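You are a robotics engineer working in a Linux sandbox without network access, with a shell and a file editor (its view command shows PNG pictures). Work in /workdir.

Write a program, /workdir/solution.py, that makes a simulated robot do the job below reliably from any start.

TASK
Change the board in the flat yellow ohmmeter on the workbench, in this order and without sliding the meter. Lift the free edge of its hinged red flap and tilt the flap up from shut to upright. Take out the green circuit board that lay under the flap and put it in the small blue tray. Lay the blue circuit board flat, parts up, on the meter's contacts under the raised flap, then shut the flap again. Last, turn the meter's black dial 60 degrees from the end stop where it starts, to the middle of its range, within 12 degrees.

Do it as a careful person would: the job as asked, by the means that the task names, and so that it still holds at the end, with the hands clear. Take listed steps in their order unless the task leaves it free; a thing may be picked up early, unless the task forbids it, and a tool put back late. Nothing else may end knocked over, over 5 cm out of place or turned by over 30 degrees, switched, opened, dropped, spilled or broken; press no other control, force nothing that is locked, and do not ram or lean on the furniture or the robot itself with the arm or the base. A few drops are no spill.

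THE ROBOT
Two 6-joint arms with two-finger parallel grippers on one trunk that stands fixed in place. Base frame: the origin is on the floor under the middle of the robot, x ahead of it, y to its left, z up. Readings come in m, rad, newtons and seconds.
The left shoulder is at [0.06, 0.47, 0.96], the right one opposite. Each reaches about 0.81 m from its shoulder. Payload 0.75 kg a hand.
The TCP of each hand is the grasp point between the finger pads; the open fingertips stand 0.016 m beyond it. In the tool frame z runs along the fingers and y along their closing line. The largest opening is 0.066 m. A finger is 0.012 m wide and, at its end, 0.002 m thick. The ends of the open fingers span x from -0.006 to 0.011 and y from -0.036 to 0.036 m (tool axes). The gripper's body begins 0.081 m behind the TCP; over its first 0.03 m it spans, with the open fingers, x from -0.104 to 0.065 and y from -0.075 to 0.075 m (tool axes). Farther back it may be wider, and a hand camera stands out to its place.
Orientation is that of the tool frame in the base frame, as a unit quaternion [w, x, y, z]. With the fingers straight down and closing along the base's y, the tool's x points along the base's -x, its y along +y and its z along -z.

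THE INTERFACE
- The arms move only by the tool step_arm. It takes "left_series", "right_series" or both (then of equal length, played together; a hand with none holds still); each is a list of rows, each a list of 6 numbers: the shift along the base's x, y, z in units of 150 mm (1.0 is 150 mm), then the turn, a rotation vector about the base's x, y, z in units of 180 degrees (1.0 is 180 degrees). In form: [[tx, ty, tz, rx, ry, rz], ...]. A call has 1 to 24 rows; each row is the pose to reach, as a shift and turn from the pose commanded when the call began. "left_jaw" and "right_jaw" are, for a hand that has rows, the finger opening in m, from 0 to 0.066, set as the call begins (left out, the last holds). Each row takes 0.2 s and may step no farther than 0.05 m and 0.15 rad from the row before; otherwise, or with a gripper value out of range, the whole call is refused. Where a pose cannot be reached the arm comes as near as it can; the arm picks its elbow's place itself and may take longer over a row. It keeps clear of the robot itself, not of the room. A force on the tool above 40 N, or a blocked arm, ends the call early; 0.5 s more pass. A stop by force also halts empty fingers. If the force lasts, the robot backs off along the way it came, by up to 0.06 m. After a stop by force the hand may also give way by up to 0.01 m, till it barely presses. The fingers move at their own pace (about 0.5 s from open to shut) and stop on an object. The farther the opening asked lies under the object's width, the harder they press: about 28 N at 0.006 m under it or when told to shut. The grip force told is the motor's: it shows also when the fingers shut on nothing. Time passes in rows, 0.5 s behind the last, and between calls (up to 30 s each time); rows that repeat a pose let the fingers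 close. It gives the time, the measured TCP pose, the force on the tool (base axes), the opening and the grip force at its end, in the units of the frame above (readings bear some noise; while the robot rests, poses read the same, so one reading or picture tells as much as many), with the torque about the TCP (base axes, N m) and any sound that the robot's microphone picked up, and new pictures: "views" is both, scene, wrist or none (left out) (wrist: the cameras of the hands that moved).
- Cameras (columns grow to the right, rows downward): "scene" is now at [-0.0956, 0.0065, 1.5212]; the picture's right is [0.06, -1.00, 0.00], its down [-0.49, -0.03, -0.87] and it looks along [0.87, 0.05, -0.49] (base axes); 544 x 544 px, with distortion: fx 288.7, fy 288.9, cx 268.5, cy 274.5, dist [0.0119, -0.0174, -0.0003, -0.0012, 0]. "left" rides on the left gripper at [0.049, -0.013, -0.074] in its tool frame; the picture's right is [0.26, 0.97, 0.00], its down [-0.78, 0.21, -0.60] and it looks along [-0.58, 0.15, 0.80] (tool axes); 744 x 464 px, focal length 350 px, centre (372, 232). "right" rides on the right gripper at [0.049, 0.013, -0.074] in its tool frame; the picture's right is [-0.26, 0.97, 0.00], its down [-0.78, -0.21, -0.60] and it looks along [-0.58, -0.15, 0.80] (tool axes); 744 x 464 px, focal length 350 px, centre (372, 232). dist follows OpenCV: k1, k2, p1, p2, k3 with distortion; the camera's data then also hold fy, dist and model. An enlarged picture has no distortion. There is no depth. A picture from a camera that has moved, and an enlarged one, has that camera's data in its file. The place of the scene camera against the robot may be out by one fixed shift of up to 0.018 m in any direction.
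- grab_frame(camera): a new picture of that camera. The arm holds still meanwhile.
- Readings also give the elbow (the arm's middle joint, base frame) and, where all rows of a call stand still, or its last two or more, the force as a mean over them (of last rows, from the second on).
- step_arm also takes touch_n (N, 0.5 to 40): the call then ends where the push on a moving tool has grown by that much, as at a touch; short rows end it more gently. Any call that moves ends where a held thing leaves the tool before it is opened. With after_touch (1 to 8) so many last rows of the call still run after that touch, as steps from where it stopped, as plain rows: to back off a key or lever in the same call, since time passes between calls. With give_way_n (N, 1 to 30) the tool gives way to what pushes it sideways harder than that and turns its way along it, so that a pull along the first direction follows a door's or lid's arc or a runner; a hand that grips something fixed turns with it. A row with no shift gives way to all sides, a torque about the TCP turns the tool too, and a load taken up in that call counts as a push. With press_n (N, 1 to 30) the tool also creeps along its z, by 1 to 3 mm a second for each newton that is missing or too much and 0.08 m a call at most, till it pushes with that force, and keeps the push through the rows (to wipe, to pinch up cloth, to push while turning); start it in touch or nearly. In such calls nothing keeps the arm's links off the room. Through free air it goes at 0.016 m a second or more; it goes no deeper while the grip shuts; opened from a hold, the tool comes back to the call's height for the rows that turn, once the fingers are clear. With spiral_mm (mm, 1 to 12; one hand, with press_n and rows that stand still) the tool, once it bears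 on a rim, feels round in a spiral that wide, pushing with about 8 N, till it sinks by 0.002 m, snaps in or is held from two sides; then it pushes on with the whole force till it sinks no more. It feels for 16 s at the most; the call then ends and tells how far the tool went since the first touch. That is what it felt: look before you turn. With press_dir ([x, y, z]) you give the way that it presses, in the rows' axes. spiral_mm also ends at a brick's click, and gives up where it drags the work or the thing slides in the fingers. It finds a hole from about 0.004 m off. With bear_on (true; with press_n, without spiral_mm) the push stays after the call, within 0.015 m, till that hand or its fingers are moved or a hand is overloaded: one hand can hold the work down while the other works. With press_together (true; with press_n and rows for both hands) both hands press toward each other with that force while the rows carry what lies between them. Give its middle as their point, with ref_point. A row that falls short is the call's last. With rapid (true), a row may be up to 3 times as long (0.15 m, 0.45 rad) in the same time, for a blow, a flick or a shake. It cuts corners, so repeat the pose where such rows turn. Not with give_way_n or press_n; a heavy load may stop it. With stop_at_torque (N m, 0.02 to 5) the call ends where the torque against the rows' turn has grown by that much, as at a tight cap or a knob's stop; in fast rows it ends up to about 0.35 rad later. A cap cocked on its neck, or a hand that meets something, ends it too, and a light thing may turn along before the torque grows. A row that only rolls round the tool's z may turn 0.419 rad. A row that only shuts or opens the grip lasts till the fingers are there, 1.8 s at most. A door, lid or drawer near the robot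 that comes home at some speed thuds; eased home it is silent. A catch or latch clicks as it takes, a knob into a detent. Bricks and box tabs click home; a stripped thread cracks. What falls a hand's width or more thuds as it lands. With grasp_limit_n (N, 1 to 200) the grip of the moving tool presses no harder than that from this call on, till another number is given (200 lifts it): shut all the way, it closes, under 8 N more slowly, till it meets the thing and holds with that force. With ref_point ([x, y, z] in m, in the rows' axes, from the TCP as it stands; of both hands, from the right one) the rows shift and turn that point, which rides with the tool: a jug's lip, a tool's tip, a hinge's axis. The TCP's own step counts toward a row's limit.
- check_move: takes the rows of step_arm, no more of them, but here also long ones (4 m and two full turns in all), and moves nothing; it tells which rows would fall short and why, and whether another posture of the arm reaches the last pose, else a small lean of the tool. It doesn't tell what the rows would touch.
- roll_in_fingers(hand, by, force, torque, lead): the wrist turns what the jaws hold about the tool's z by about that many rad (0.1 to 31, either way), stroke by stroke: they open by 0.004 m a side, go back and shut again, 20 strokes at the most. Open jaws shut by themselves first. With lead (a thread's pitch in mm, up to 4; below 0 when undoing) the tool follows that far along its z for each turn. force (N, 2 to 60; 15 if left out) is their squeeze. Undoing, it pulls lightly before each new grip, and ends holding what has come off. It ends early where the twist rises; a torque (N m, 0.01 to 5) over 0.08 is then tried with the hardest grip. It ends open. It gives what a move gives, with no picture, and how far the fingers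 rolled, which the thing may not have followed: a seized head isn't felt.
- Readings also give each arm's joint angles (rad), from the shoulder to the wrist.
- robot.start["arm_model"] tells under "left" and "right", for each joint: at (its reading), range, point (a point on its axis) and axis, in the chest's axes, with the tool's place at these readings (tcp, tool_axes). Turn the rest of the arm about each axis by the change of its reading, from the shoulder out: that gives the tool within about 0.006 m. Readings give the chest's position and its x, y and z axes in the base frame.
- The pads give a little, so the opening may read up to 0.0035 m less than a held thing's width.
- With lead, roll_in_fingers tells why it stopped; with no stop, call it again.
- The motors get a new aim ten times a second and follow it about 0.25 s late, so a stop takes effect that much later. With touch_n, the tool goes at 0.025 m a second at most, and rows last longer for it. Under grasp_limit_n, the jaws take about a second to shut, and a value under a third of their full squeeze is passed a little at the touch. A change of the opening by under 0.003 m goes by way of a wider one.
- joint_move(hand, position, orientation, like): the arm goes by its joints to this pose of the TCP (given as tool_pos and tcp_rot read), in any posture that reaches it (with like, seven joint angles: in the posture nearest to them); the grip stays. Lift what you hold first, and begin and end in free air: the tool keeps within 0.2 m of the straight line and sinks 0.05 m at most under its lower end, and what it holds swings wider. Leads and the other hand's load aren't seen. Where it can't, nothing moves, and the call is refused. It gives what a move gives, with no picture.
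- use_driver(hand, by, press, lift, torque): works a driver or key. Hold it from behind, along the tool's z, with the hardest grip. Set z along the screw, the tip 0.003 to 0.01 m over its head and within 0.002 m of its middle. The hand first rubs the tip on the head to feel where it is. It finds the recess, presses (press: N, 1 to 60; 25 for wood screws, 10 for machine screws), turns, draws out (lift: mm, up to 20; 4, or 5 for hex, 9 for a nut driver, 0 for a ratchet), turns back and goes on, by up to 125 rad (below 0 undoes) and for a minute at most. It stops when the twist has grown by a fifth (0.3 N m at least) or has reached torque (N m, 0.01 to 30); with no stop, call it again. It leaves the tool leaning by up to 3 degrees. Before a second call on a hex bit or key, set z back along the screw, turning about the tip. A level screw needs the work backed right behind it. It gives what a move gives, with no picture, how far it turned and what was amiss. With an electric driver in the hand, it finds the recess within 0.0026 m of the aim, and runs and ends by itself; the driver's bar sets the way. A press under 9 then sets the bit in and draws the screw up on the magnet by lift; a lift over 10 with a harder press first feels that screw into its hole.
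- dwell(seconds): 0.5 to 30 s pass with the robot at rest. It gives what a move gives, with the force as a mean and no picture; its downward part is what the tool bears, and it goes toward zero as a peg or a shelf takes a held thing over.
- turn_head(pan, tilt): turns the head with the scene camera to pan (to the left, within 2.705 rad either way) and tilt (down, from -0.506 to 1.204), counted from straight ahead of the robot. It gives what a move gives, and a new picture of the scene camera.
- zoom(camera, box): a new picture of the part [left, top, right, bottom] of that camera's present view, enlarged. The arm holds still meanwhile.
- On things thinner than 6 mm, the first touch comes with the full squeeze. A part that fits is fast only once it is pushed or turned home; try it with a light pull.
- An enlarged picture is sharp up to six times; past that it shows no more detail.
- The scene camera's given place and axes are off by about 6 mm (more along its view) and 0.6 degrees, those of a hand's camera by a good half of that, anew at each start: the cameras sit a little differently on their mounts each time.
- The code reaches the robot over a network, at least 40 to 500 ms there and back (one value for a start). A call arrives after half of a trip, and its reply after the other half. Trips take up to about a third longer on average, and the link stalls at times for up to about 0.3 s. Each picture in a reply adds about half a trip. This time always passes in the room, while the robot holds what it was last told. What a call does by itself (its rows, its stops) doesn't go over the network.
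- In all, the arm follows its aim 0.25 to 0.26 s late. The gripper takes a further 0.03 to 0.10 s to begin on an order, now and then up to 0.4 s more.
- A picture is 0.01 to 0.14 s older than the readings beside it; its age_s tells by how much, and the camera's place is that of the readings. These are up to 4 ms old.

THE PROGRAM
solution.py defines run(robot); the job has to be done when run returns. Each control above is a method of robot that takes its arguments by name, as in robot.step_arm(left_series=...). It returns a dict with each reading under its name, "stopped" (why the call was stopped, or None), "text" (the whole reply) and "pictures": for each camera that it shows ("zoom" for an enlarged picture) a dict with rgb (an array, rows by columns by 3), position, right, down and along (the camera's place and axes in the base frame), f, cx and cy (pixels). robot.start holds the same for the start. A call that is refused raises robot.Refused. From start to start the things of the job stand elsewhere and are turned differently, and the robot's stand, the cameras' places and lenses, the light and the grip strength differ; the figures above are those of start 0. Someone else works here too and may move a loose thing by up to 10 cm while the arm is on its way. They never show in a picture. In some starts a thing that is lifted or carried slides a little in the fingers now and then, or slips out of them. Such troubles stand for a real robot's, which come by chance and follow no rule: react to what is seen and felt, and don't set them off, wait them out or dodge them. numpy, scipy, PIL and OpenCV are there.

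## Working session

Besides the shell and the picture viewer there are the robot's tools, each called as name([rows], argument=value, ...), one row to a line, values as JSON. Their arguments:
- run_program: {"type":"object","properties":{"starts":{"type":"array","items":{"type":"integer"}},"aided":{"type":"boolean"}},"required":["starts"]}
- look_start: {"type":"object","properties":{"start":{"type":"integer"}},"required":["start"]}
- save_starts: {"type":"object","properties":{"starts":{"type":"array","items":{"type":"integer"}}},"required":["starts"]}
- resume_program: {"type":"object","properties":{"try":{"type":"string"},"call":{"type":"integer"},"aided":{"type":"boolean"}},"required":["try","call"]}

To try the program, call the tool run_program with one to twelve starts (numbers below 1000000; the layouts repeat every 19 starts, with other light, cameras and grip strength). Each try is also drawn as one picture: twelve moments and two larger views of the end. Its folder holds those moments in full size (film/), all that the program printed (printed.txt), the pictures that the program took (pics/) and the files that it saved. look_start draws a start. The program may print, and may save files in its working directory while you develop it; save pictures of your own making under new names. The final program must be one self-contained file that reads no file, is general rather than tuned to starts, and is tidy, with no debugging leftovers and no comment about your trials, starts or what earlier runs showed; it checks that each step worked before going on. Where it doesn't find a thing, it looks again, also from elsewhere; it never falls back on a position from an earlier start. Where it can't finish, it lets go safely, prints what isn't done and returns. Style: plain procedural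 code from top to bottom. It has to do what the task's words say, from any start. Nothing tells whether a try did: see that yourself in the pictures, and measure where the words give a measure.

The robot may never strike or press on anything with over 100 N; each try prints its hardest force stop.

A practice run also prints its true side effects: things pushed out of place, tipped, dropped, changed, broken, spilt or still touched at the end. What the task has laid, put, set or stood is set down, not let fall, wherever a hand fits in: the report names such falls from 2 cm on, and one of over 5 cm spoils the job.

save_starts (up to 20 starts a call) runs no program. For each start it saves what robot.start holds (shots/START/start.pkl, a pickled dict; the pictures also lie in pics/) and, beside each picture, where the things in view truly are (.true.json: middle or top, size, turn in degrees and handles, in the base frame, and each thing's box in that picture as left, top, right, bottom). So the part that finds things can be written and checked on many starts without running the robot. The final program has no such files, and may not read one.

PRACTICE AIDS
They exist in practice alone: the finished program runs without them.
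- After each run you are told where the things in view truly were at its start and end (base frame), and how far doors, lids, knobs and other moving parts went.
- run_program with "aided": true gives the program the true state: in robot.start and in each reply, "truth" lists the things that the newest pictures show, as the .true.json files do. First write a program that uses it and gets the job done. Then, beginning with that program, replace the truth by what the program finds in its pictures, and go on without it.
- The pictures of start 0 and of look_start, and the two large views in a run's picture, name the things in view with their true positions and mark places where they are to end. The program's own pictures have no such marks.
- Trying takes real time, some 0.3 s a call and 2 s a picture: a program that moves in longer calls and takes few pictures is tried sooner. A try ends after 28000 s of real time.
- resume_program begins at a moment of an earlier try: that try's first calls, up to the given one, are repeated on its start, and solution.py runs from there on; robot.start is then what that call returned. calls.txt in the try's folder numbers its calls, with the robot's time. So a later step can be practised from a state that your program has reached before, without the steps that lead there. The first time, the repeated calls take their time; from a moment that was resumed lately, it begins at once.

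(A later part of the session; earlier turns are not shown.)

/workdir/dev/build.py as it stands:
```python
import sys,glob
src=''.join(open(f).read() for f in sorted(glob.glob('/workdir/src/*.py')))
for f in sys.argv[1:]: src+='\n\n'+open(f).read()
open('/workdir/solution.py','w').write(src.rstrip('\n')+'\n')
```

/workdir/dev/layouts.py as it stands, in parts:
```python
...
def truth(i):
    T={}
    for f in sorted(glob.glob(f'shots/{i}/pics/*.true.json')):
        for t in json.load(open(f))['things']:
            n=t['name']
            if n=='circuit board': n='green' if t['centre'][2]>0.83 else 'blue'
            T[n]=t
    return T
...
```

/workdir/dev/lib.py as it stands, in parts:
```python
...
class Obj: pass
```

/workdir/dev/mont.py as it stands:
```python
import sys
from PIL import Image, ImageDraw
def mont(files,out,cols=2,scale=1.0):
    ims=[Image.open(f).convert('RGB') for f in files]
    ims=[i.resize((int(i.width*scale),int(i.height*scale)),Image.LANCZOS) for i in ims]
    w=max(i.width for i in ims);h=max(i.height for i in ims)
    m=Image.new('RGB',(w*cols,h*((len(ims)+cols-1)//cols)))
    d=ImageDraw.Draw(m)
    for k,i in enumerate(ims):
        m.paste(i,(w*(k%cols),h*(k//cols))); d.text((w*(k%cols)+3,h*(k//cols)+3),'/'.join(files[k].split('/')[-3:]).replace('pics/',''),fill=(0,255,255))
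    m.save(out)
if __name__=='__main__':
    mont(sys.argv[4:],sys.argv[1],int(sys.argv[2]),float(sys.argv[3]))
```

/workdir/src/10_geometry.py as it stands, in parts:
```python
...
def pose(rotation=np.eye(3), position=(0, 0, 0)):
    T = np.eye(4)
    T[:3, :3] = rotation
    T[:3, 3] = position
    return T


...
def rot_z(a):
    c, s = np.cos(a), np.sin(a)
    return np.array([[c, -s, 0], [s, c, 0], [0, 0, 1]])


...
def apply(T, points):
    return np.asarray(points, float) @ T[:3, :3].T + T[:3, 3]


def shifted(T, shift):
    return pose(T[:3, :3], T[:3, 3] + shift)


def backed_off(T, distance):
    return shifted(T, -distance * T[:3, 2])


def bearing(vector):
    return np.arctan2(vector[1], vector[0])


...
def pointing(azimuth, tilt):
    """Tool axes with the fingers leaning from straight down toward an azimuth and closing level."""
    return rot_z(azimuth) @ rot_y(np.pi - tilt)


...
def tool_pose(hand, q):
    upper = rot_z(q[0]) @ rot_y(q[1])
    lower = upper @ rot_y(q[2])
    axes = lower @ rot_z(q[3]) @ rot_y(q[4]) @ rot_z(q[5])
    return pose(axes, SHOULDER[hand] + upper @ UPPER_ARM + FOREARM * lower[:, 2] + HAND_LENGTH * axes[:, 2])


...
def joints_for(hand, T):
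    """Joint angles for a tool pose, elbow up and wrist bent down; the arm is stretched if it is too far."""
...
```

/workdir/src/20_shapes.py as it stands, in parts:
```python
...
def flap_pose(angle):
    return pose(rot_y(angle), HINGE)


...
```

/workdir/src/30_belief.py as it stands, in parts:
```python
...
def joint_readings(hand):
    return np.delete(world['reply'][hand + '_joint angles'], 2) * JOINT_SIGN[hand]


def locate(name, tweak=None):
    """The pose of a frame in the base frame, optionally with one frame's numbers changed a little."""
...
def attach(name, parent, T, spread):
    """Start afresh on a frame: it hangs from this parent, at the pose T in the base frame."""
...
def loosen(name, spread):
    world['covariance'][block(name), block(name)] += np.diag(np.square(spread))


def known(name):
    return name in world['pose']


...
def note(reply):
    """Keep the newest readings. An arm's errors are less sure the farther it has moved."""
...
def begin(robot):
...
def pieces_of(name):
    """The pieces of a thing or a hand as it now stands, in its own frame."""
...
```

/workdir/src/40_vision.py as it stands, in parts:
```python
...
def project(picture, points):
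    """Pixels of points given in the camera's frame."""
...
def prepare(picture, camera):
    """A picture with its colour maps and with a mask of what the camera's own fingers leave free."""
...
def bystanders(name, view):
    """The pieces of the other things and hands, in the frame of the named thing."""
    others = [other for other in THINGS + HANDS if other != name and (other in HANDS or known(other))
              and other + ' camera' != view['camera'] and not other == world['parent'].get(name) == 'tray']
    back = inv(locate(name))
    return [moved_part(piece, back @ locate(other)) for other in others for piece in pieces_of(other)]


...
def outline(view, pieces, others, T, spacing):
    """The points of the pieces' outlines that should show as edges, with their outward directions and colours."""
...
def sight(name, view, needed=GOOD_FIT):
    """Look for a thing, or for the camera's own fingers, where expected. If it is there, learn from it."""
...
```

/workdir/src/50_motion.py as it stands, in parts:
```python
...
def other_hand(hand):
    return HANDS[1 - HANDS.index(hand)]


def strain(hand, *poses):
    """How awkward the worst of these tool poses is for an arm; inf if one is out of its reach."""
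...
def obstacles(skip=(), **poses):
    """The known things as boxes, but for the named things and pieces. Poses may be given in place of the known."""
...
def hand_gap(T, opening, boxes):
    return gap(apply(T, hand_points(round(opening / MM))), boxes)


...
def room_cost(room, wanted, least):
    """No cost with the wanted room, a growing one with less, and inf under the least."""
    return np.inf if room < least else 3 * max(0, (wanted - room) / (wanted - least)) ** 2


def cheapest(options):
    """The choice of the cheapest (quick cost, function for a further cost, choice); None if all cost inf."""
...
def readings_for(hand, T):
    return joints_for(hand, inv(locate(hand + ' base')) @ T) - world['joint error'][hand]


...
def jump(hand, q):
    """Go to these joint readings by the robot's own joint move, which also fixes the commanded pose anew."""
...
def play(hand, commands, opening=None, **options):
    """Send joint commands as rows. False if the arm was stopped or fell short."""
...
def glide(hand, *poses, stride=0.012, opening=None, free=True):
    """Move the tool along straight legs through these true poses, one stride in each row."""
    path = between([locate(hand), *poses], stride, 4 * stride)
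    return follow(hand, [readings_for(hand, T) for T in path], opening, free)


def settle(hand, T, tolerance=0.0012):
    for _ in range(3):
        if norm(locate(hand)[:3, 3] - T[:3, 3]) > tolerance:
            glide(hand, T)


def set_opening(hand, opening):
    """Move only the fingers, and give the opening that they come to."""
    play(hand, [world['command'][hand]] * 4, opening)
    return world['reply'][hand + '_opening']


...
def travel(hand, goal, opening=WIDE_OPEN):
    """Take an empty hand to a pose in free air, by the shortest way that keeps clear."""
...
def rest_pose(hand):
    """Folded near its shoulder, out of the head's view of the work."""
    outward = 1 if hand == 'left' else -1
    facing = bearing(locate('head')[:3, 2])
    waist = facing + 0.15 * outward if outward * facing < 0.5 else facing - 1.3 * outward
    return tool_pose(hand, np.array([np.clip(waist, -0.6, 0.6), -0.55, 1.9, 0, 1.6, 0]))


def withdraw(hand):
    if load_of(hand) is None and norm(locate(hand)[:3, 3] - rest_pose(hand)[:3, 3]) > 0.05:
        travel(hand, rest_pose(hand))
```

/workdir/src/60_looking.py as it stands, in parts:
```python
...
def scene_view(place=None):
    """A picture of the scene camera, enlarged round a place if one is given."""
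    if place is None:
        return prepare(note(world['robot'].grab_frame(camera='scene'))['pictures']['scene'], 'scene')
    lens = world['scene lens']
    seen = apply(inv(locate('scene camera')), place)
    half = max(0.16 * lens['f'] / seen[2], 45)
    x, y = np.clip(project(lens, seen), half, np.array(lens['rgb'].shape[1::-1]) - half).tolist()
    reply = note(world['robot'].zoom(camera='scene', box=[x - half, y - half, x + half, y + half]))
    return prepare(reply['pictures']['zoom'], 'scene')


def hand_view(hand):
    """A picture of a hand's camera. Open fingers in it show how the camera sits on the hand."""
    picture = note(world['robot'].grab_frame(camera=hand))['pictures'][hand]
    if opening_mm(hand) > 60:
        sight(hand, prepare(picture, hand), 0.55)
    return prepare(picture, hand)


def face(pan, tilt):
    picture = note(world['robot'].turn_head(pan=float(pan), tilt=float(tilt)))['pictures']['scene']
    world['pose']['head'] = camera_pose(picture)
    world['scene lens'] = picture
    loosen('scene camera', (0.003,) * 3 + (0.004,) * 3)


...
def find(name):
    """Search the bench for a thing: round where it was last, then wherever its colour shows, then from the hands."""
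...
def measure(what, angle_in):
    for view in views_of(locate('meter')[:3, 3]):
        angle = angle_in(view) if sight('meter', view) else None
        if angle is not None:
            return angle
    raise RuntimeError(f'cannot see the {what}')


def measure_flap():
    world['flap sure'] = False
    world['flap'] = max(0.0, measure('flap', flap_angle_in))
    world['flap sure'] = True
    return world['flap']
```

```bash
cd /workdir && cat > src/70_flap.py <<'EOF'
# ---------------------------------------------------------------- the flap
# It is led loosely between the fingers, not gripped, so that nothing tugs at the meter.

FORK_RADIUS = 0.072
FORK_DEPTH = 0.017
FORK_OPENING = 0.024
UPRIGHT = rad(93)


def fork_pose(angle, azimuth, tilt, flip):
    """A tool pose that reaches in from the side with a finger on each face of the flap."""
    flap = flap_pose(angle)
    along = pointing(azimuth, tilt)[:, 2]
    closing = flap[:3, 2] - (flap[:3, 2] @ along) * along
    closing *= flip / norm(closing)
    axes = np.c_[np.cross(closing, along), closing, along]
    middle = apply(flap, [-FORK_RADIUS, np.sign(along[1]) * (FORK_DEPTH / 2 - 0.014), 0])
    tip = middle + along * FORK_DEPTH / 2 / abs(along[1])
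    return locate('meter') @ pose(axes, tip - axes @ [0.0034, 0, 0.016])


def fork_slack(angle, azimuth, tilt, flip):
    """The angle by which the flap trails the middle of the fork."""
    along = pointing(azimuth, tilt)[:, 2]
    sine = abs(flap_pose(angle)[:3, 2] @ along)
    return (FORK_OPENING * np.sqrt(1 - sine ** 2) - FORK_DEPTH * sine / abs(along[1]) - 0.006) / 2 / FORK_RADIUS


def plan_fork():
    boxes = obstacles(skip=('flap', 'tab'))
    options = []
    for hand, side, azimuth, tilt, flip in itertools.product(
            HANDS, (1, -1), rad(np.arange(50, 91, 5)), rad(np.arange(55, 81, 5)), (1, -1)):
        fork = (side * azimuth, tilt, flip)
        arc = [fork_pose(angle, *fork) for angle in rad(np.linspace(-6, 99, 8))]
        poses = [backed_off(arc[0], 0.05)] + arc + [backed_off(arc[-1], 0.05)]
        cost = strain(hand, *poses)
        if cost < np.inf and np.abs(np.diff([joints_for(hand, T) for T in poses], axis=0)).max() < 0.8:
            cost += room_cost(min(fork_slack(angle, *fork) for angle in (0, UPRIGHT)), rad(4.5), rad(0.5))
            cost += 2 * (arc[-1][2, 0] > 0)
            options.append((cost, lambda poses=poses: room_cost(
                min(hand_gap(T, FORK_OPENING, boxes) for T in poses), 0.016, 0.004), (hand, fork)))
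    plan = cheapest(options)
    if plan is None:
        raise RuntimeError('the flap is out of reach')
    return plan


def swing_flap(goal):
    hand, fork = plan_fork()
    start = world['flap']
    withdraw(other_hand(hand))
    travel(hand, backed_off(fork_pose(start, *fork), 0.06))
    sight('meter', hand_view(hand))
    glide(hand, backed_off(fork_pose(start, *fork), 0.035), opening=FORK_OPENING + 0.004 + 0.012 * np.sin(start))
    sight('meter', hand_view(hand))
    settle(hand, backed_off(fork_pose(start, *fork), 0.03), 0.002)
    glide(hand, fork_pose(start, *fork), stride=0.008)
    end = goal + np.sign(goal - start) * fork_slack(goal, *fork) - rad(2) * (goal == 0)
    arc = np.linspace(start, end, int(abs(end - start) / rad(5)) + 2)
    glide(hand, *[fork_pose(angle, *fork) for angle in arc], opening=FORK_OPENING, free=False)
    world['flap'], world['flap sure'] = goal, False
    glide(hand, fork_pose(goal, *fork), opening=FORK_OPENING + 0.004 + 0.012 * np.sin(goal), free=False)
    glide(hand, backed_off(fork_pose(goal, *fork), 0.06))


def set_flap(goal, tolerance):
    for _ in range(4):
        if abs(world['flap'] - goal) <= tolerance:
            return
        swing_flap(goal)
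        measure_flap()
    if abs(world['flap'] - goal) > tolerance:
        raise RuntimeError(f"the flap stays at {np.degrees(world['flap']):.0f} degrees")


EOF
cat > src/80_boards.py <<'EOF'
# ---------------------------------------------------------------- the boards

GRIP_OPENING = 0.024
TILTS = rad(np.arange(25, 58, 4))
IN_HAND = (0.05, 0.05, 0.05, 0.002, 0.002, 0.002)


def capacitor_grip(azimuth, tilt):
    """The tool pose, in a board's frame, for holding the board by its capacitor."""
    axes = pointing(azimuth, tilt)
    return pose(axes, CAPACITOR + 0.002 * UP - axes @ FINGER_CORNER)


def picks(name, board):
    """Every way to take a board at this pose by its capacitor, as (cost, function for a further cost, (hand, grip))."""
    boxes = obstacles(skip=(name, 'bench', 'pad'))
    options = []
    for hand, azimuth, tilt in itertools.product(HANDS, rad(np.arange(0, 360, 5)), TILTS):
        grip = capacitor_grip(azimuth, tilt)
        T = board @ grip
        cost = strain(hand, T, backed_off(T, 0.05), shifted(T, 0.03 * UP)) + ((tilt - rad(33)) / rad(15)) ** 2
        if cost < np.inf:
            options.append((cost, lambda T=T: room_cost(hand_gap(T, GRIP_OPENING, boxes), 0.006, 0.002), (hand, grip)))
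    return options


EOF
cat > src/90_run.py <<'EOF'
# ---------------------------------------------------------------- the job

def survey():
    start = world['reply']
    face(start['head pan, tilt'][0], 0.75)
    for hand in HANDS:
        jump(hand, readings_for(hand, rest_pose(hand)))
    find('meter')
    to_meter = locate('meter')[:3, 3] - locate('head')[:3, 3]
    face(bearing(to_meter), np.arctan2(-to_meter[2], norm(to_meter[:2])))
    attach('green', 'meter', locate('meter') @ pose(rot_z(-np.pi / 2), PAD), (0.004, 0.004, 0.05, 0.003, 0.003, 0.0003))
    find('tray')
    find('blue')


EOF
cat > dev/tail.py <<'EOF'
# ================= dev only
import pickle, time, os
np.set_printoptions(precision=1,suppress=True,linewidth=170)
DEV={'n':0,'log':[],'k':0}
def overlay(name,view,T):
    im=view['rgb'][...,::-1].copy()
    P=outline(view,pieces_of(name)[:4] if name in HANDS else pieces_of(name),[] if name in HANDS else bystanders(name,view),T,3)[0]
    if len(P):
      for u in project(view,apply(T,P)):
        if abs(u).max()<5000: cv2.circle(im,(int(round(u[0])),int(round(u[1]))),0,(255,255,0),-1)
    return im
LOGF=[]
def log(*a):
    if not LOGF: LOGF.append(open('log.txt','w'))
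    print('[%d]'%DEV['n'],*a,file=LOGF[0],flush=True)
def trace(kind,*a):
    if kind=='sight':
        name,view,T,share,surprise,step=a
        log('  sight %-6s %-13s share %.2f surprise %.1f'%(name,view['camera'],share,surprise),step*1000)
        if name not in HANDS: cv2.imwrite('o%03d_%s.jpg'%(DEV['n'],name),overlay(name,view,T))
    elif kind=='move':
        hand,q=a; r=world['reply']
        log('move',hand,'at',locate(hand)[:3,3]*1000,'miss',(tool_pose(hand,joint_readings(hand))[:3,3]-tool_pose(hand,q)[:3,3])*1000,'dq',(joint_readings(hand)-q)*1000,'F',r[hand+'_contact_force'],'open',r[hand+'_opening'])
    elif kind=='stop': log('STOP',a[0],a[1]['stopped'],a[1]['text'][:300]); print('STOP',DEV['n'],a[1]['stopped'])
    elif kind=='flap': log('  flap share %.2f angle %.1f'%(a[1],np.degrees(a[2])))
    elif kind=='dial': log('  dial max %.0f med %.0f conc %.2f angle %.1f'%(a[1].max(),np.median(a[1]),abs(a[2]),np.degrees(np.angle(a[2]))))
    else: log(kind,*a)
class Rec:
    def __init__(s,r): s.r=r; s.start=r.start; s.Refused=r.Refused
    def __getattr__(s,k):
        def f(**a):
            o=getattr(s.r,k)(**a); DEV['n']+=1; DEV['log'].append((k,a,o))
            for l in o['text'].split('\n'):
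                if any(w in l for w in('sound','left the','slip','itself','short')): log('TEXT',l)
            return o
        return f
def show():
    log({n:(world['parent'][n],np.round(locate(n)[:3,3]*1000,1).tolist(),int(np.degrees(bearing(locate(n)[:3,0]))),round(float(np.degrees(np.arccos(min(1,locate(n)[2,2])))),1)) for n in THINGS if known(n)},[world['joint error'][h]*1000 for h in HANDS])
def snap(tag):
    show(); log('SNAP',tag); pickle.dump((DEV['n'],{k:v for k,v in world.items() if k!='robot'}),open('snap_%s.pkl'%tag,'wb'))
def restore(robot,path):
    DEV['n'],w=pickle.load(open(path,'rb')); world.clear(); world.update(w); world['robot']=robot
def devrun(robot,body):
    robot=Rec(robot)
    try: body(robot)
    finally:
        pickle.dump((robot.start,DEV['log']),open('calls.pkl','wb')); print('calls',DEV['n'],'cpu',round(time.process_time()))
EOF
cat > dev/e1.py <<'EOF'
def body(robot):
    begin(robot); survey(); snap('survey')
    log('dial',measure('dial',dial_angle_in)); measure_flap()
    log(plan_fork()); swing_flap(UPRIGHT); measure_flap(); snap('open')
    hand,grip=cheapest(picks('green',locate('green'))); log(hand,np.degrees(bearing(grip[:3,2])),np.degrees(np.arccos(-grip[2,2])))
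    T=lambda: locate('green')@grip
    travel(hand,backed_off(T(),0.05)); v=hand_view(hand); sight('meter',v); sight('green',v)
    glide(hand,backed_off(T(),0.015),opening=GRIP_OPENING); v=hand_view(hand); sight('meter',v); sight('green',v)
    glide(hand,T(),stride=0.005); settle(hand,T()); v=hand_view(hand); sight('green',v); snap('atgreen')
    log(set_opening(hand,0.0)); home=locate('green'); attach('green',hand,locate('green'),IN_HAND); sight('green',hand_view(hand)); show()
    G=locate(hand)
    glide(hand,shifted(G,0.03*UP),stride=0.006); loosen('green',IN_HAND); sight('green',hand_view(hand)); show(); scene_view(home[:3,3])
    glide(hand,shifted(G,[0,0.04,0.04]),shifted(G,[0,-0.04,0.04]),shifted(G,0.03*UP),stride=0.02); loosen('green',IN_HAND); sight('green',hand_view(hand)); show()
    glide(hand,shifted(G,0.005*UP),stride=0.006); glide(hand,G,stride=0.003,free=False); set_opening(hand,GRIP_OPENING)
    attach('green','meter',home,(0.004,0.004,0.05,0.003,0.003,0.0003)); glide(hand,backed_off(G,0.05)); v=hand_view(hand); sight('meter',v); sight('green',v); show()
    swing_flap(0); measure_flap(); withdraw(hand); show()
def run(robot): devrun(robot,body)
EOF
cat > dev/p1.py <<'EOF'
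exec(open('/workdir/dev/lib.py').read())
sys.path.insert(0,'dev'); from layouts import truth
def setup(i):
    r=Obj(); r.start=pickle.load(open(f'shots/{i}/start.pkl','rb')); begin(r); T=truth(i)
    yaw=rad(T['green']['yaw']-90) if 'green' in T else rad(T['ohmmeter']['yaw']+90)
    if 'ohmmeter' in T: c=np.array(T['ohmmeter']['centre'][:2]); yaw=rad(T['ohmmeter']['yaw']+90)
    else: c=np.array(T['green']['centre'][:2])+[0,0.05]; yaw=0
    attach('meter','bench',pose(rot_z(yaw),[*c,0.8]),LYING); attach('green','meter',locate('meter')@pose(rot_z(-np.pi/2),PAD),LYING)
    attach('tray','bench',pose(rot_z(rad(T['parts tray']['yaw'])),[*T['parts tray']['centre'][:2],0.8]),LYING)
    attach('blue','bench',pose(rot_z(rad(T['blue']['yaw'])),[*T['blue']['centre'][:2],0.8]),LYING)
if __name__=='__main__':
  for i in range(19):
    setup(i); t=time.time(); h,f=plan_fork(); world['flap']=UPRIGHT
    b=obstacles(skip=('flap','tab'))
    hand,grip=cheapest(picks('green',locate('green')))
    print(i,h,np.degrees(f[:2]),f[2],'%.1f'%(hand_gap(fork_pose(rad(-6),*f),FORK_OPENING,b)*1000),[joints_for(h,fork_pose(a,*f)).round(1).tolist() for a in(0,UPRIGHT)],hand,round(np.degrees(bearing(grip[:3,2]))-90),round(np.degrees(np.arccos(-grip[2,2]))),'%.1fs'%(time.time()-t))
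EOF
python3 dev/p1.py; grep -n "circuit" runs/006_start0/printed.txt | head -3; head -8 runs/006_start0/calls.txt
```

```text
0 right [70. 70.] 1 9.6 [[0.4, 0.8, 1.4, 1.7, 0.8, -0.6], [0.3, 0.9, 0.9, 1.3, 0.8, 1.5]] right 15 33 1.3s
1 left [70. 70.] 1 9.6 [[-0.3, 0.7, 1.7, 0.8, 1.8, -1.0], [-0.2, 0.6, 1.5, 0.9, 1.9, 0.7]] left -5 33 2.2s
2 right [65. 70.] 1 9.7 [[0.5, 0.8, 1.4, 1.9, 0.7, -0.6], [0.4, 0.9, 0.9, 1.4, 0.7, 1.4]] right 20 37 1.2s
3 right [70. 70.] 1 9.6 [[0.3, 0.8, 1.5, 1.7, 0.9, -0.6], [0.3, 0.9, 1.0, 1.4, 0.9, 1.4]] right -10 33 1.3s
4 right [65. 70.] 1 9.7 [[0.5, 0.8, 1.3, 1.9, 0.6, -0.6], [0.4, 1.0, 0.8, 1.3, 0.7, 1.5]] right 35 37 1.3s
5 right [70. 70.] 1 9.6 [[0.4, 0.8, 1.4, 1.7, 0.8, -0.6], [0.4, 1.0, 0.8, 1.3, 0.8, 1.5]] right 30 33 1.4s
6 right [70. 70.] 1 9.6 [[0.4, 0.8, 1.4, 1.7, 0.8, -0.6], [0.3, 0.9, 1.0, 1.4, 0.9, 1.4]] right 0 33 1.4s
7 right [65. 70.] 1 9.7 [[0.5, 0.8, 1.4, 1.9, 0.6, -0.6], [0.4, 1.0, 0.8, 1.3, 0.7, 1.5]] right 35 37 1.4s
8 right [65. 70.] 1 9.7 [[0.3, 0.8, 1.4, 1.7, 0.8, -0.6], [0.2, 1.0, 0.9, 1.3, 0.9, 1.4]] right 5 33 1.3s
9 right [70. 70.] 1 9.6 [[0.3, 0.8, 1.5, 1.7, 0.9, -0.6], [0.3, 0.9, 1.0, 1.4, 0.9, 1.3]] right -15 33 1.5s
10 right [70. 70.] 1 9.6 [[0.4, 0.8, 1.4, 1.7, 0.8, -0.6], [0.3, 0.9, 0.9, 1.4, 0.9, 1.4]] right 5 33 1.3s
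11 right [70. 70.] 1 9.6 [[0.4, 0.8, 1.4, 1.7, 0.8, -0.6], [0.3, 0.9, 0.9, 1.4, 0.9, 1.4]] right 5 33 1.3s
12 right [65. 70.] 1 9.7 [[0.3, 0.8, 1.5, 1.7, 0.8, -0.6], [0.2, 0.9, 1.0, 1.4, 0.9, 1.4]] right -5 33 1.3s
13 right [65. 70.] 1 9.7 [[0.3, 0.8, 1.4, 1.7, 0.8, -0.6], [0.2, 0.9, 0.9, 1.3, 0.9, 1.4]] right 0 33 1.3s
14 right [70. 70.] 1 9.6 [[0.3, 0.8, 1.5, 1.7, 0.8, -0.6], [0.3, 0.9, 1.0, 1.4, 0.9, 1.4]] right -5 33 1.4s
15 right [70. 70.] 1 9.6 [[0.2, 0.7, 1.6, 1.7, 0.9, -0.7], [0.2, 0.8, 1.1, 1.4, 1.0, 1.3]] right -30 33 1.5s
16 right [70. 70.] 1 9.6 [[0.3, 0.8, 1.5, 1.7, 0.9, -0.6], [0.3, 0.9, 1.0, 1.4, 0.9, 1.3]] right -15 33 1.4s
17 right [70. 70.] 1 9.6 [[0.4, 0.8, 1.4, 1.7, 0.8, -0.6], [0.3, 0.9, 1.0, 1.4, 0.9, 1.4]] right 0 33 1.3s
18 right [60. 70.] 1 9.8 [[0.3, 0.8, 1.3, 1.7, 0.7, -0.5], [0.2, 1.0, 0.8, 1.3, 0.8, 1.5]] right 15 37 1.1s
1 3.0 s step_arm
2 5.3 s step_arm
3 6.7 s turn_head
4 7.1 s zoom
5 7.4 s zoom
6 7.8 s zoom
7 9.9 s joint_move
8 11.2 s step_arm
```

```bash
cd /workdir && sed -i "/cost += 2 \* (arc\[-1\]\[2, 0\] > 0)/d" src/70_flap.py
python3 dev/build.py dev/tail.py dev/e1.py && python3 -c "import ast;ast.parse(open('solution.py').read())"
```

```text
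(no output)
```

run_program(starts=[0])

```text
start 0: the program crashed; ended at 6 s after 4 calls; force stops 0; side effects: none; picture: runs/007_start0/film.png
truly, at the start (base frame, m): ohmmeter clamp middle [0.6, -0.088, 0.871], turned to -0.0 degrees (shut 0.0, open 100.0); circuit board middle [0.608, -0.088, 0.84], turned 90.0 degrees; parts tray middle [0.661, 0.14, 0.812], turned -165.0 degrees; circuit board middle [0.69, -0.218, 0.806], turned 134.0 degrees; ohmmeter range dial middle [0.586, 0.007, 0.846], turned to -0.0 degrees (shut 0.0, open 120.0); battery middle [0.59, -0.258, 0.807], turned 180.0 degrees; ohmmeter middle [0.608, -0.038, 0.833], turned -90.0 degrees
truly, at the end (base frame, m): ohmmeter clamp middle [0.6, -0.088, 0.871], turned to -0.0 degrees (shut 0.0, open 100.0); circuit board middle [0.608, -0.088, 0.84], turned 90.0 degrees; parts tray middle [0.661, 0.14, 0.812], turned -165.0 degrees; circuit board middle [0.69, -0.218, 0.806], turned 134.0 degrees; ohmmeter range dial middle [0.586, 0.007, 0.846], turned to -0.0 degrees (shut 0.0, open 120.0); hand brush middle [0.615, -0.58, 0.839], turned 93.0 degrees
truly, parts that move: ohmmeter clamp turns from 0 (shut) to 100 (open) degrees: -0 at the start, -0 to -0 on the way, -0 at the end; ohmmeter range dial turns from 0 (shut) to 120 (open) degrees: -0 at the start, -0 to -0 on the way, -0 at the end
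calls 4 cpu 1
Traceback (most recent call last):
  File "solution.py", line 1173, in run
    def run(robot): devrun(robot,body)
                    ~~~~~~^^^^^^^^^^^^
  File "solution.py", line 1152, in devrun
    try: body(robot)
         ~~~~^^^^^^^
  File "solution.py", line 1158, in body
    begin(robot); survey(); snap('survey')
                  ~~~~~~^^
  File "solution.py", line 1098, in survey
    find('meter')
    ~~~~^^^^^^^^^
  File "solution.py", line 928, in find
    blobs = blob_places(scene_view(), KEY_COLOUR[name], 0.072 if name == 'meter' else 0.005)
                        ~~~~~~~~~~^^
  File "solution.py", line 863, in scene_view
    return prepare(note(world['robot'].grab_frame(camera='scene'))['pictures']['scene'], 'scene')
                   ~~~~^^^^^^^^^^^^^^^^^^^^^^^^^^^^^^^^^^^^^^^^^^^
  File "solution.py", line 314, in note
    travel = np.abs(joint_readings(hand) - before[hand])
                    ~~~~~~~~~~~~~~^^^^^^
  File "solution.py", line 248, in joint_readings
    return np.delete(world['reply'][hand + '_joint angles'], 2) * JOINT_SIGN[hand]
                     ~~~~~~~~~~~~~~^^^^^^^^^^^^^^^^^^^^^^^^
KeyError: 'left_joint angles'
```

```bash
cd /workdir && python3 - <<'EOF'
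s=open('src/60_looking.py').read()
s=s.replace("prepare(note(world['robot'].grab_frame(camera='scene'))['pictures']['scene'], 'scene')","prepare(world['robot'].grab_frame(camera='scene')['pictures']['scene'], 'scene')")
s=s.replace("reply = note(world['robot'].zoom(camera='scene', box=[x - half, y - half, x + half, y + half]))","reply = world['robot'].zoom(camera='scene', box=[x - half, y - half, x + half, y + half])")
s=s.replace("    picture = note(world['robot'].grab_frame(camera=hand))['pictures'][hand]\n","    play(hand, [world['command'][hand]], views='wrist')\n    picture = world['reply']['pictures'][hand]\n")
open('src/60_looking.py','w').write(s)
EOF
python3 dev/build.py dev/tail.py dev/e1.py; wc -l src/*
```

```text
  126 src/10_geometry.py
  103 src/20_shapes.py
  126 src/30_belief.py
  269 src/40_vision.py
  233 src/50_motion.py
  133 src/60_looking.py
   75 src/70_flap.py
   26 src/80_boards.py
   15 src/90_run.py
 1106 total
```

run_program(starts=[0])

```text
start 0: the program ran to its end; ended at 123 s after 56 calls; force stops 0; side effects: none; picture: runs/008_start0/film.png
truly, at the start (base frame, m): ohmmeter clamp middle [0.6, -0.088, 0.871], turned to -0.0 degrees (shut 0.0, open 100.0); circuit board middle [0.608, -0.088, 0.84], turned 90.0 degrees; parts tray middle [0.661, 0.14, 0.812], turned -165.0 degrees; circuit board middle [0.69, -0.218, 0.806], turned 134.0 degrees; ohmmeter range dial middle [0.586, 0.007, 0.846], turned to -0.0 degrees (shut 0.0, open 120.0); battery middle [0.59, -0.258, 0.807], turned 180.0 degrees; ohmmeter middle [0.608, -0.038, 0.833], turned -90.0 degrees
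truly, at the end (base frame, m): ohmmeter clamp middle [0.6, -0.088, 0.871], turned to -0.0 degrees (shut 0.0, open 100.0); circuit board middle [0.606, -0.088, 0.84], turned 94.0 degrees; parts tray middle [0.661, 0.14, 0.812], turned -165.0 degrees; circuit board middle [0.69, -0.218, 0.806], turned 134.0 degrees; ohmmeter range dial middle [0.586, 0.007, 0.846], turned to 0.0 degrees (shut 0.0, open 120.0); hand brush middle [0.615, -0.58, 0.839], turned 93.0 degrees
truly, parts that move: ohmmeter clamp turns from 0 (shut) to 100 (open) degrees: -0 at the start, -0 to 94.1 on the way, -0 at the end; ohmmeter range dial turns from 0 (shut) to 120 (open) degrees: -0 at the start, -0 to -0 on the way, 0 at the end; workshop bench third drawer slides from 0 (shut) to 330 (open) mm: 0 at the start, 0 to 0 on the way, 0 at the end; soldering station temperature dial turns from 0 (shut) to 180 (open) degrees: 0 at the start, 0 to 0 on the way, 0 at the end; soldering station switch turns from 0 (shut) to 50 (open) degrees: -0 at the start, -0 to -0 on the way, -0 at the end; pillar drill chuck guard turns from 0 (shut) to 120 (open) degrees: 0 at the start, 0 to 0 on the way, 0 at the end; pillar drill chuck turns from 0 (shut) to 360 (open) degrees: 0 at the start, 0 to 0 on the way, 0 at the end; pillar drill switch turns from 0 (shut) to 50 (open) degrees: -0 at the start, -0 to -0 on the way, -0 at the end
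calls 56 cpu 23
```

```bash
cd /workdir && cut -c1-260 runs/008_start0/log.txt
```

```text
[5]   sight meter  scene camera  share 0.88 surprise 0.8 [ 5.6 -6.1 -1.6  1.7 -0.1 -1. ]
[8]   sight tray   scene camera  share 0.69 surprise 2.8 [  1.3 -10.5 253.8 -12.3  -3.2   1. ]
[11]   sight blue   scene camera  share 0.85 surprise 1.1 [   0.4   -3.9 -107.7   -0.7   -0.4   -0.9]
[11] {'meter': ('bench', [606.4, -26.7, 795.9], 0, 0.0), 'tray': ('bench', [658.8, 150.0, 795.8], 14, 0.2), 'green': ('meter', [606.3, -76.7, 829.9], -90, 0.0), 'blue': ('bench', [689.9, -207.7, 795.5], 133, 0.1)} [array([0., 0., 0., 0., 0., 0.]), array([0., 0
[11] SNAP survey
[12]   sight meter  scene camera  share 0.93 surprise 0.5 [-0.3  0.9  0.3  1.7 -0.5 -0.2]
[12]   dial max 212 med 67 conc 1.00 angle 52.5
[12] dial 0.9162099003579317
[13]   sight meter  scene camera  share 0.90 surprise 0.3 [-0.   0.1  0.   0.2  0.1 -0.1]
[13]   flap share 0.88 angle 0.5
[13] ('right', (np.float64(1.2217304763960306), np.float64(1.2217304763960306), 1))
[14] move right at [ 566. -142.  889.] miss [1.  0.4 0.2] dq [ 1.1  0.7 -3.4 -0.2 -4.7  2.2] F [-12.9, -6.7, 4.7] open 0.0662
[15]   sight right  right camera  share 0.83 surprise 2.6 [ 3.5 -2.8 -7.5 -5.5  1.2  3.2]
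[15]   sight meter  right camera  share 0.85 surprise 1.4 [-38.6 -52.4  38.3  -4.5  -5.6  -1.8]
[16] move right at [ 571.3 -123.   880.2] miss [-0.3 -1.4 -1.4] dq [ -2.6   0.2  -1.1 -15.4   0.3  -4. ] F [-13.6, -6.1, 5.0] open 0.028
[17]   sight meter  right camera  share 0.82 surprise 1.3 [ 0.4 -0.6  1.1 -0.4 -0.7 -0.8]
[18] move right at [ 574.2 -116.8  881.1] miss [ 0.9  0.3 -0.4] dq [ 0.3  2.7 -5.6 -5.3 -2.1 12.2] F [-14.0, -6.4, 6.1] open 0.028
[19] move right at [581.3 -89.8 869.9] miss [-1.7  0.9 -1.3] dq [ 3.2 -1.2  5.3  2.2 -3.1  1.7] F [-14.1, -7.4, 5.0] open 0.028
[21] move right at [659.5 -90.5 938.3] miss [-0.7  0.3 -0.6] dq [ 0.9 -1.6  3.8 -0.5 -0.8 -6.5] F [-13.1, -4.4, 3.6] open 0.024
[22] move right at [654.9 -91.4 937.9] miss [-0.6 -0.5 -1.5] dq [-1.9  2.9  0.3  4.3  6.9  1.8] F [28.0, 9.1, -5.0] open 0.0399
[23] move right at [ 636.5 -144.1  959. ] miss [ 0.4 -0.3 -0.9] dq [-1.   2.1  2.2  9.6 -0.5 -6.3] F [22.0, 8.3, -5.3] open 0.0399
[24]   sight meter  scene camera  share 0.85 surprise 0.2 [ 0.3  0.5 -0.   0.   0.1 -0. ]
[24]   flap share 0.86 angle 96.5
[24] {'meter': ('bench', [606.0, -28.5, 798.4], 0, 0.0), 'tray': ('bench', [657.2, 148.3, 798.4], 14, 0.2), 'green': ('meter', [605.9, -78.5, 832.5], -90, 0.0), 'blue': ('bench', [687.9, -208.8, 798.2], 133, 0.0)} [array([0., 0., 0., 0., 0., 0.]), array([ 4.8,
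[24] SNAP open
[24] right 125.00000000000001 33.00000000000001
[26] move right at [ 593.7 -120.2  893.1] miss [-1.1 -0.1 -2.9] dq [ 0.5  0.3  8.7  1.4 -7.2 -5.7] F [-16.3, -10.9, 0.7] open 0.066
[27]   sight right  right camera  share 0.80 surprise 0.6 [ 0.6 -1.2 -2.  -0.  -0.  -0. ]
[27]   sight meter  right camera  share 0.67 surprise 1.0 [ 8.9 -3.2 -2.7 -1.3  3.4  4.1]
[27]   sight green  right camera  share 0.60 surprise 0.8 [-0.2 -1.4  1.2  0.3  1.3 -0.3]
[28] move right at [ 612.8 -109.5  868.8] miss [1.4 0.4 2.9] dq [ -1.1   2.  -13.8   2.8  11.3  -1.6] F [-20.0, -13.1, 0.7] open 0.0244
[29]   sight meter  right camera  share 0.66 surprise 1.1 [ 4.5 -3.7 -0.3 -0.2  0.6  0.3]
[29]   sight green  right camera  share 0.71 surprise 0.9 [ 1.4 -4.3 -0.3  0.1 -0.2  0. ]
[30] move right at [ 617.7 -105.5  852.7] miss [-0.2  0.3 -0.1] dq [-0.1 -1.7  4.7  3.4 -5.9 -2.5] F [-18.2, -12.3, 2.8] open 0.0244
[31]   sight green  right camera  share 0.79 surprise 2.2 [-0.  -2.  -1.7  0.2 -0.6 -1.4]
[31] {'meter': ('bench', [605.0, -29.8, 798.1], 0, 0.0), 'tray': ('bench', [656.2, 146.8, 798.0], 14, 0.2), 'green': ('meter', [606.1, -80.2, 831.9], -90, 0.2), 'blue': ('bench', [687.0, -209.9, 797.8], 133, 0.0)} [array([0., 0., 0., 0., 0., 0.]), array([-0.9,
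[31] SNAP atgreen
[32] 0.0066
[33]   sight green  right camera  share 0.76 surprise 0.7 [ 2.1 -2.2 -1.  -0.3  1.2  0.9]
[33] {'meter': ('bench', [605.0, -29.8, 798.0], 0, 0.0), 'tray': ('bench', [656.2, 146.8, 798.0], 14, 0.2), 'green': ('right', [606.9, -80.1, 832.6], -90, 0.4), 'blue': ('bench', [687.0, -209.9, 797.8], 133, 0.0)} [array([0., 0., 0., 0., 0., 0.]), array([-0.9,
[34] move right at [ 617.5 -104.6  884.8] miss [-1.4  1.  -0.2] dq [ 2.   1.8 -5.3  1.9 10.6 -3.6] F [1.4, -0.1, -7.9] open 0.0066
[35]   sight green  right camera  share 0.72 surprise 0.7 [-16.3  13.1  11.7  -0.5   0.4  -0.8]
[35] {'meter': ('bench', [605.0, -29.8, 798.0], 0, 0.0), 'tray': ('bench', [656.2, 146.8, 798.0], 14, 0.2), 'green': ('right', [605.6, -78.9, 861.6], -89, 1.2), 'blue': ('bench', [687.0, -209.9, 797.8], 133, 0.0)} [array([0., 0., 0., 0., 0., 0.]), array([-0.9,
[37] move right at [ 617.8 -108.8  883. ] miss [-1.2 -3.2 -1.9] dq [-2.  -3.2  8.7 -5.1  5.6 -0.6] F [-19.9, -13.7, -0.2] open 0.0066
[38]   sight green  right camera  share 0.72 surprise 1.7 [-1.2 -5.  73.4  0.8 -1.5 -0.3]
[38] {'meter': ('bench', [605.0, -29.8, 798.1], 0, 0.0), 'tray': ('bench', [656.2, 146.8, 798.0], 14, 0.2), 'green': ('right', [604.7, -83.7, 859.8], -85, 1.4), 'blue': ('bench', [687.0, -209.9, 797.8], 133, 0.0)} [array([0., 0., 0., 0., 0., 0.]), array([-0.9,
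[39] move right at [ 620.3 -104.9  857. ] miss [ 1.3  0.7 -2.9] dq [-0.   8.4 -5.  -0.7 -6.4  6.6] F [1.0, 0.0, 5.3] open 0.0066
[40] move right at [ 618.2 -104.3  853.9] miss [-0.9  1.4 -1. ] dq [  2.  -1.   7.   2. -10.   2.] F [24.6, 15.1, -4.1] open 0.0066
[42] move right at [ 594.6 -122.8  894.4] miss [-1.9 -1.7 -2.4] dq [-0.4 -1.3  6.6 -1.3  5.6  1.3] F [18.7, 13.0, -3.6] open 0.0235
[43]   sight meter  right camera  share 0.72 surprise 0.6 [-1.9 -1.4 -1.6  0.3 -0.5 -0.4]
[43]   sight green  right camera  share 0.74 surprise 2.2 [-6.6 -2.3 87.6 -0.1 -2.1 -0.2]
[43] {'meter': ('bench', [605.0, -29.7, 798.3], 0, 0.0), 'tray': ('bench', [656.2, 146.8, 798.3], 14, 0.2), 'green': ('meter', [604.0, -80.0, 832.1], -85, 0.4), 'blue': ('bench', [687.0, -209.9, 798.0], 133, 0.0)} [array([0., 0., 0., 0., 0., 0.]), array([-0.6,
[45] move right at [ 638.9 -145.5  962. ] miss [-0.5 -0.5  2.6] dq [-0.3 -7.2  5.6  1.3 -1.5 -9.1] F [-19.5, -5.8, 3.0] open 0.0655
[46]   sight right  right camera  share 0.92 surprise 1.6 [ 0.1 -0.7 -1.3 -0.3 -0.1  0.6]
[46]   sight meter  right camera  share 0.61 surprise 1.9 [  5.8 -20.9   1.8   1.6   0.2   0.8]
[47] move right at [ 646.7 -122.5  948.6] miss [ 0.3  0.1 -0.9] dq [ 0.5  1.2 -0.1 -0.4 -2.4  5. ] F [-19.7, -8.1, 2.2] open 0.0394
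[48]   sight meter  right camera  share 0.60 surprise 1.3 [ 2.3 -4.1 -1.9  0.2 -0.3 -0.5]
[49] move right at [ 649.2 -118.3  948.2] miss [ 1.4 -0.1  0.4] dq [-0.8  4.  -8.  -1.2  0.3  2.9] F [-21.5, -7.2, 4.2] open 0.0394
[50] move right at [656.1 -91.  936.1] miss [-1.4  0.7 -1.5] dq [  2.4  -1.9   3.1 -11.   -0.7   4. ] F [-22.0, -8.9, 2.8] open 0.0394
[52] move right at [582.7 -91.  864.5] miss [1.3 0.2 2.3] dq [-1.3  0.2 -5.9 -0.4  3.5  7.7] F [-14.6, -6.3, 6.5] open 0.0238
[53] move right at [581.6 -92.4 867.8] miss [ 0.6 -1.  -1.4] dq [-1.4  1.8  0.5  0.9 -1.9 -4.8] F [16.3, 6.7, -11.0] open 0.0276
[54] move right at [ 560.5 -143.1  888.3] miss [-0.9  1.2 -1.4] dq [  4.9  -0.6   7.1  14.3  -7.6 -11.2] F [14.5, 7.2, -8.9] open 0.0276
[55]   sight meter  scene camera  share 0.90 surprise 0.2 [-0.2  0.   0.   0.1  0.  -0. ]
[55]   flap share 0.88 angle 0.5
[56] move right at [ 279.4 -516.6 1118.8] miss [-1.1 -2.5  2.2] dq [-9.  -8.3 -0.7 -3.6 -3.9 -1.3] F [9.4, -1.7, 6.3] open 0.0657
[56] {'meter': ('bench', [604.1, -29.2, 797.1], 0, 0.0), 'tray': ('bench', [656.0, 147.1, 797.1], 14, 0.2), 'green': ('meter', [603.0, -79.4, 830.9], -85, 0.3), 'blue': ('bench', [685.4, -209.4, 796.7], 133, 0.1)} [array([0., 0., 0., 0., 0., 0.]), array([ 3.5,
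```

View /workdir/runs/008_start0/film.png

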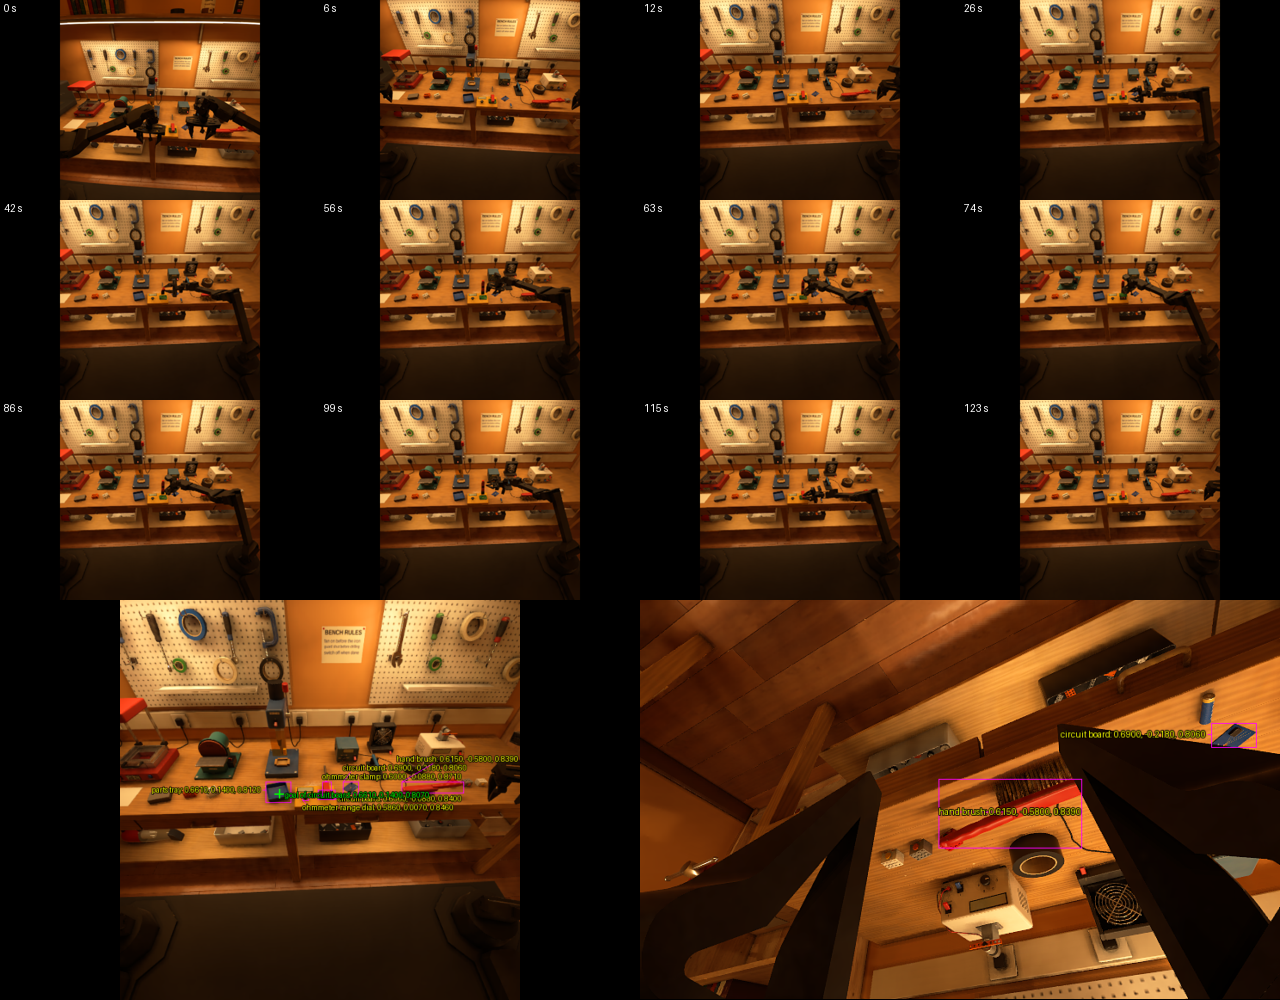

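```bash
cd /workdir/runs/008_start0 && ls o*.jpg | tr '\n' ' ' && python3 ../../dev/mont.py /tmp/m.png 3 0.8 o015_meter.jpg o027_green.jpg o031_green.jpg o035_green.jpg o038_green.jpg o046_meter.jpg
```

```text
o005_meter.jpg o008_tray.jpg o011_blue.jpg o012_meter.jpg o013_meter.jpg o015_meter.jpg o017_meter.jpg o024_meter.jpg o027_green.jpg o027_meter.jpg o029_green.jpg o029_meter.jpg o031_green.jpg o033_green.jpg o035_green.jpg o038_green.jpg o043_green.jpg o043_meter.jpg o046_meter.jpg o048_meter.jpg o055_meter.jpg 
```

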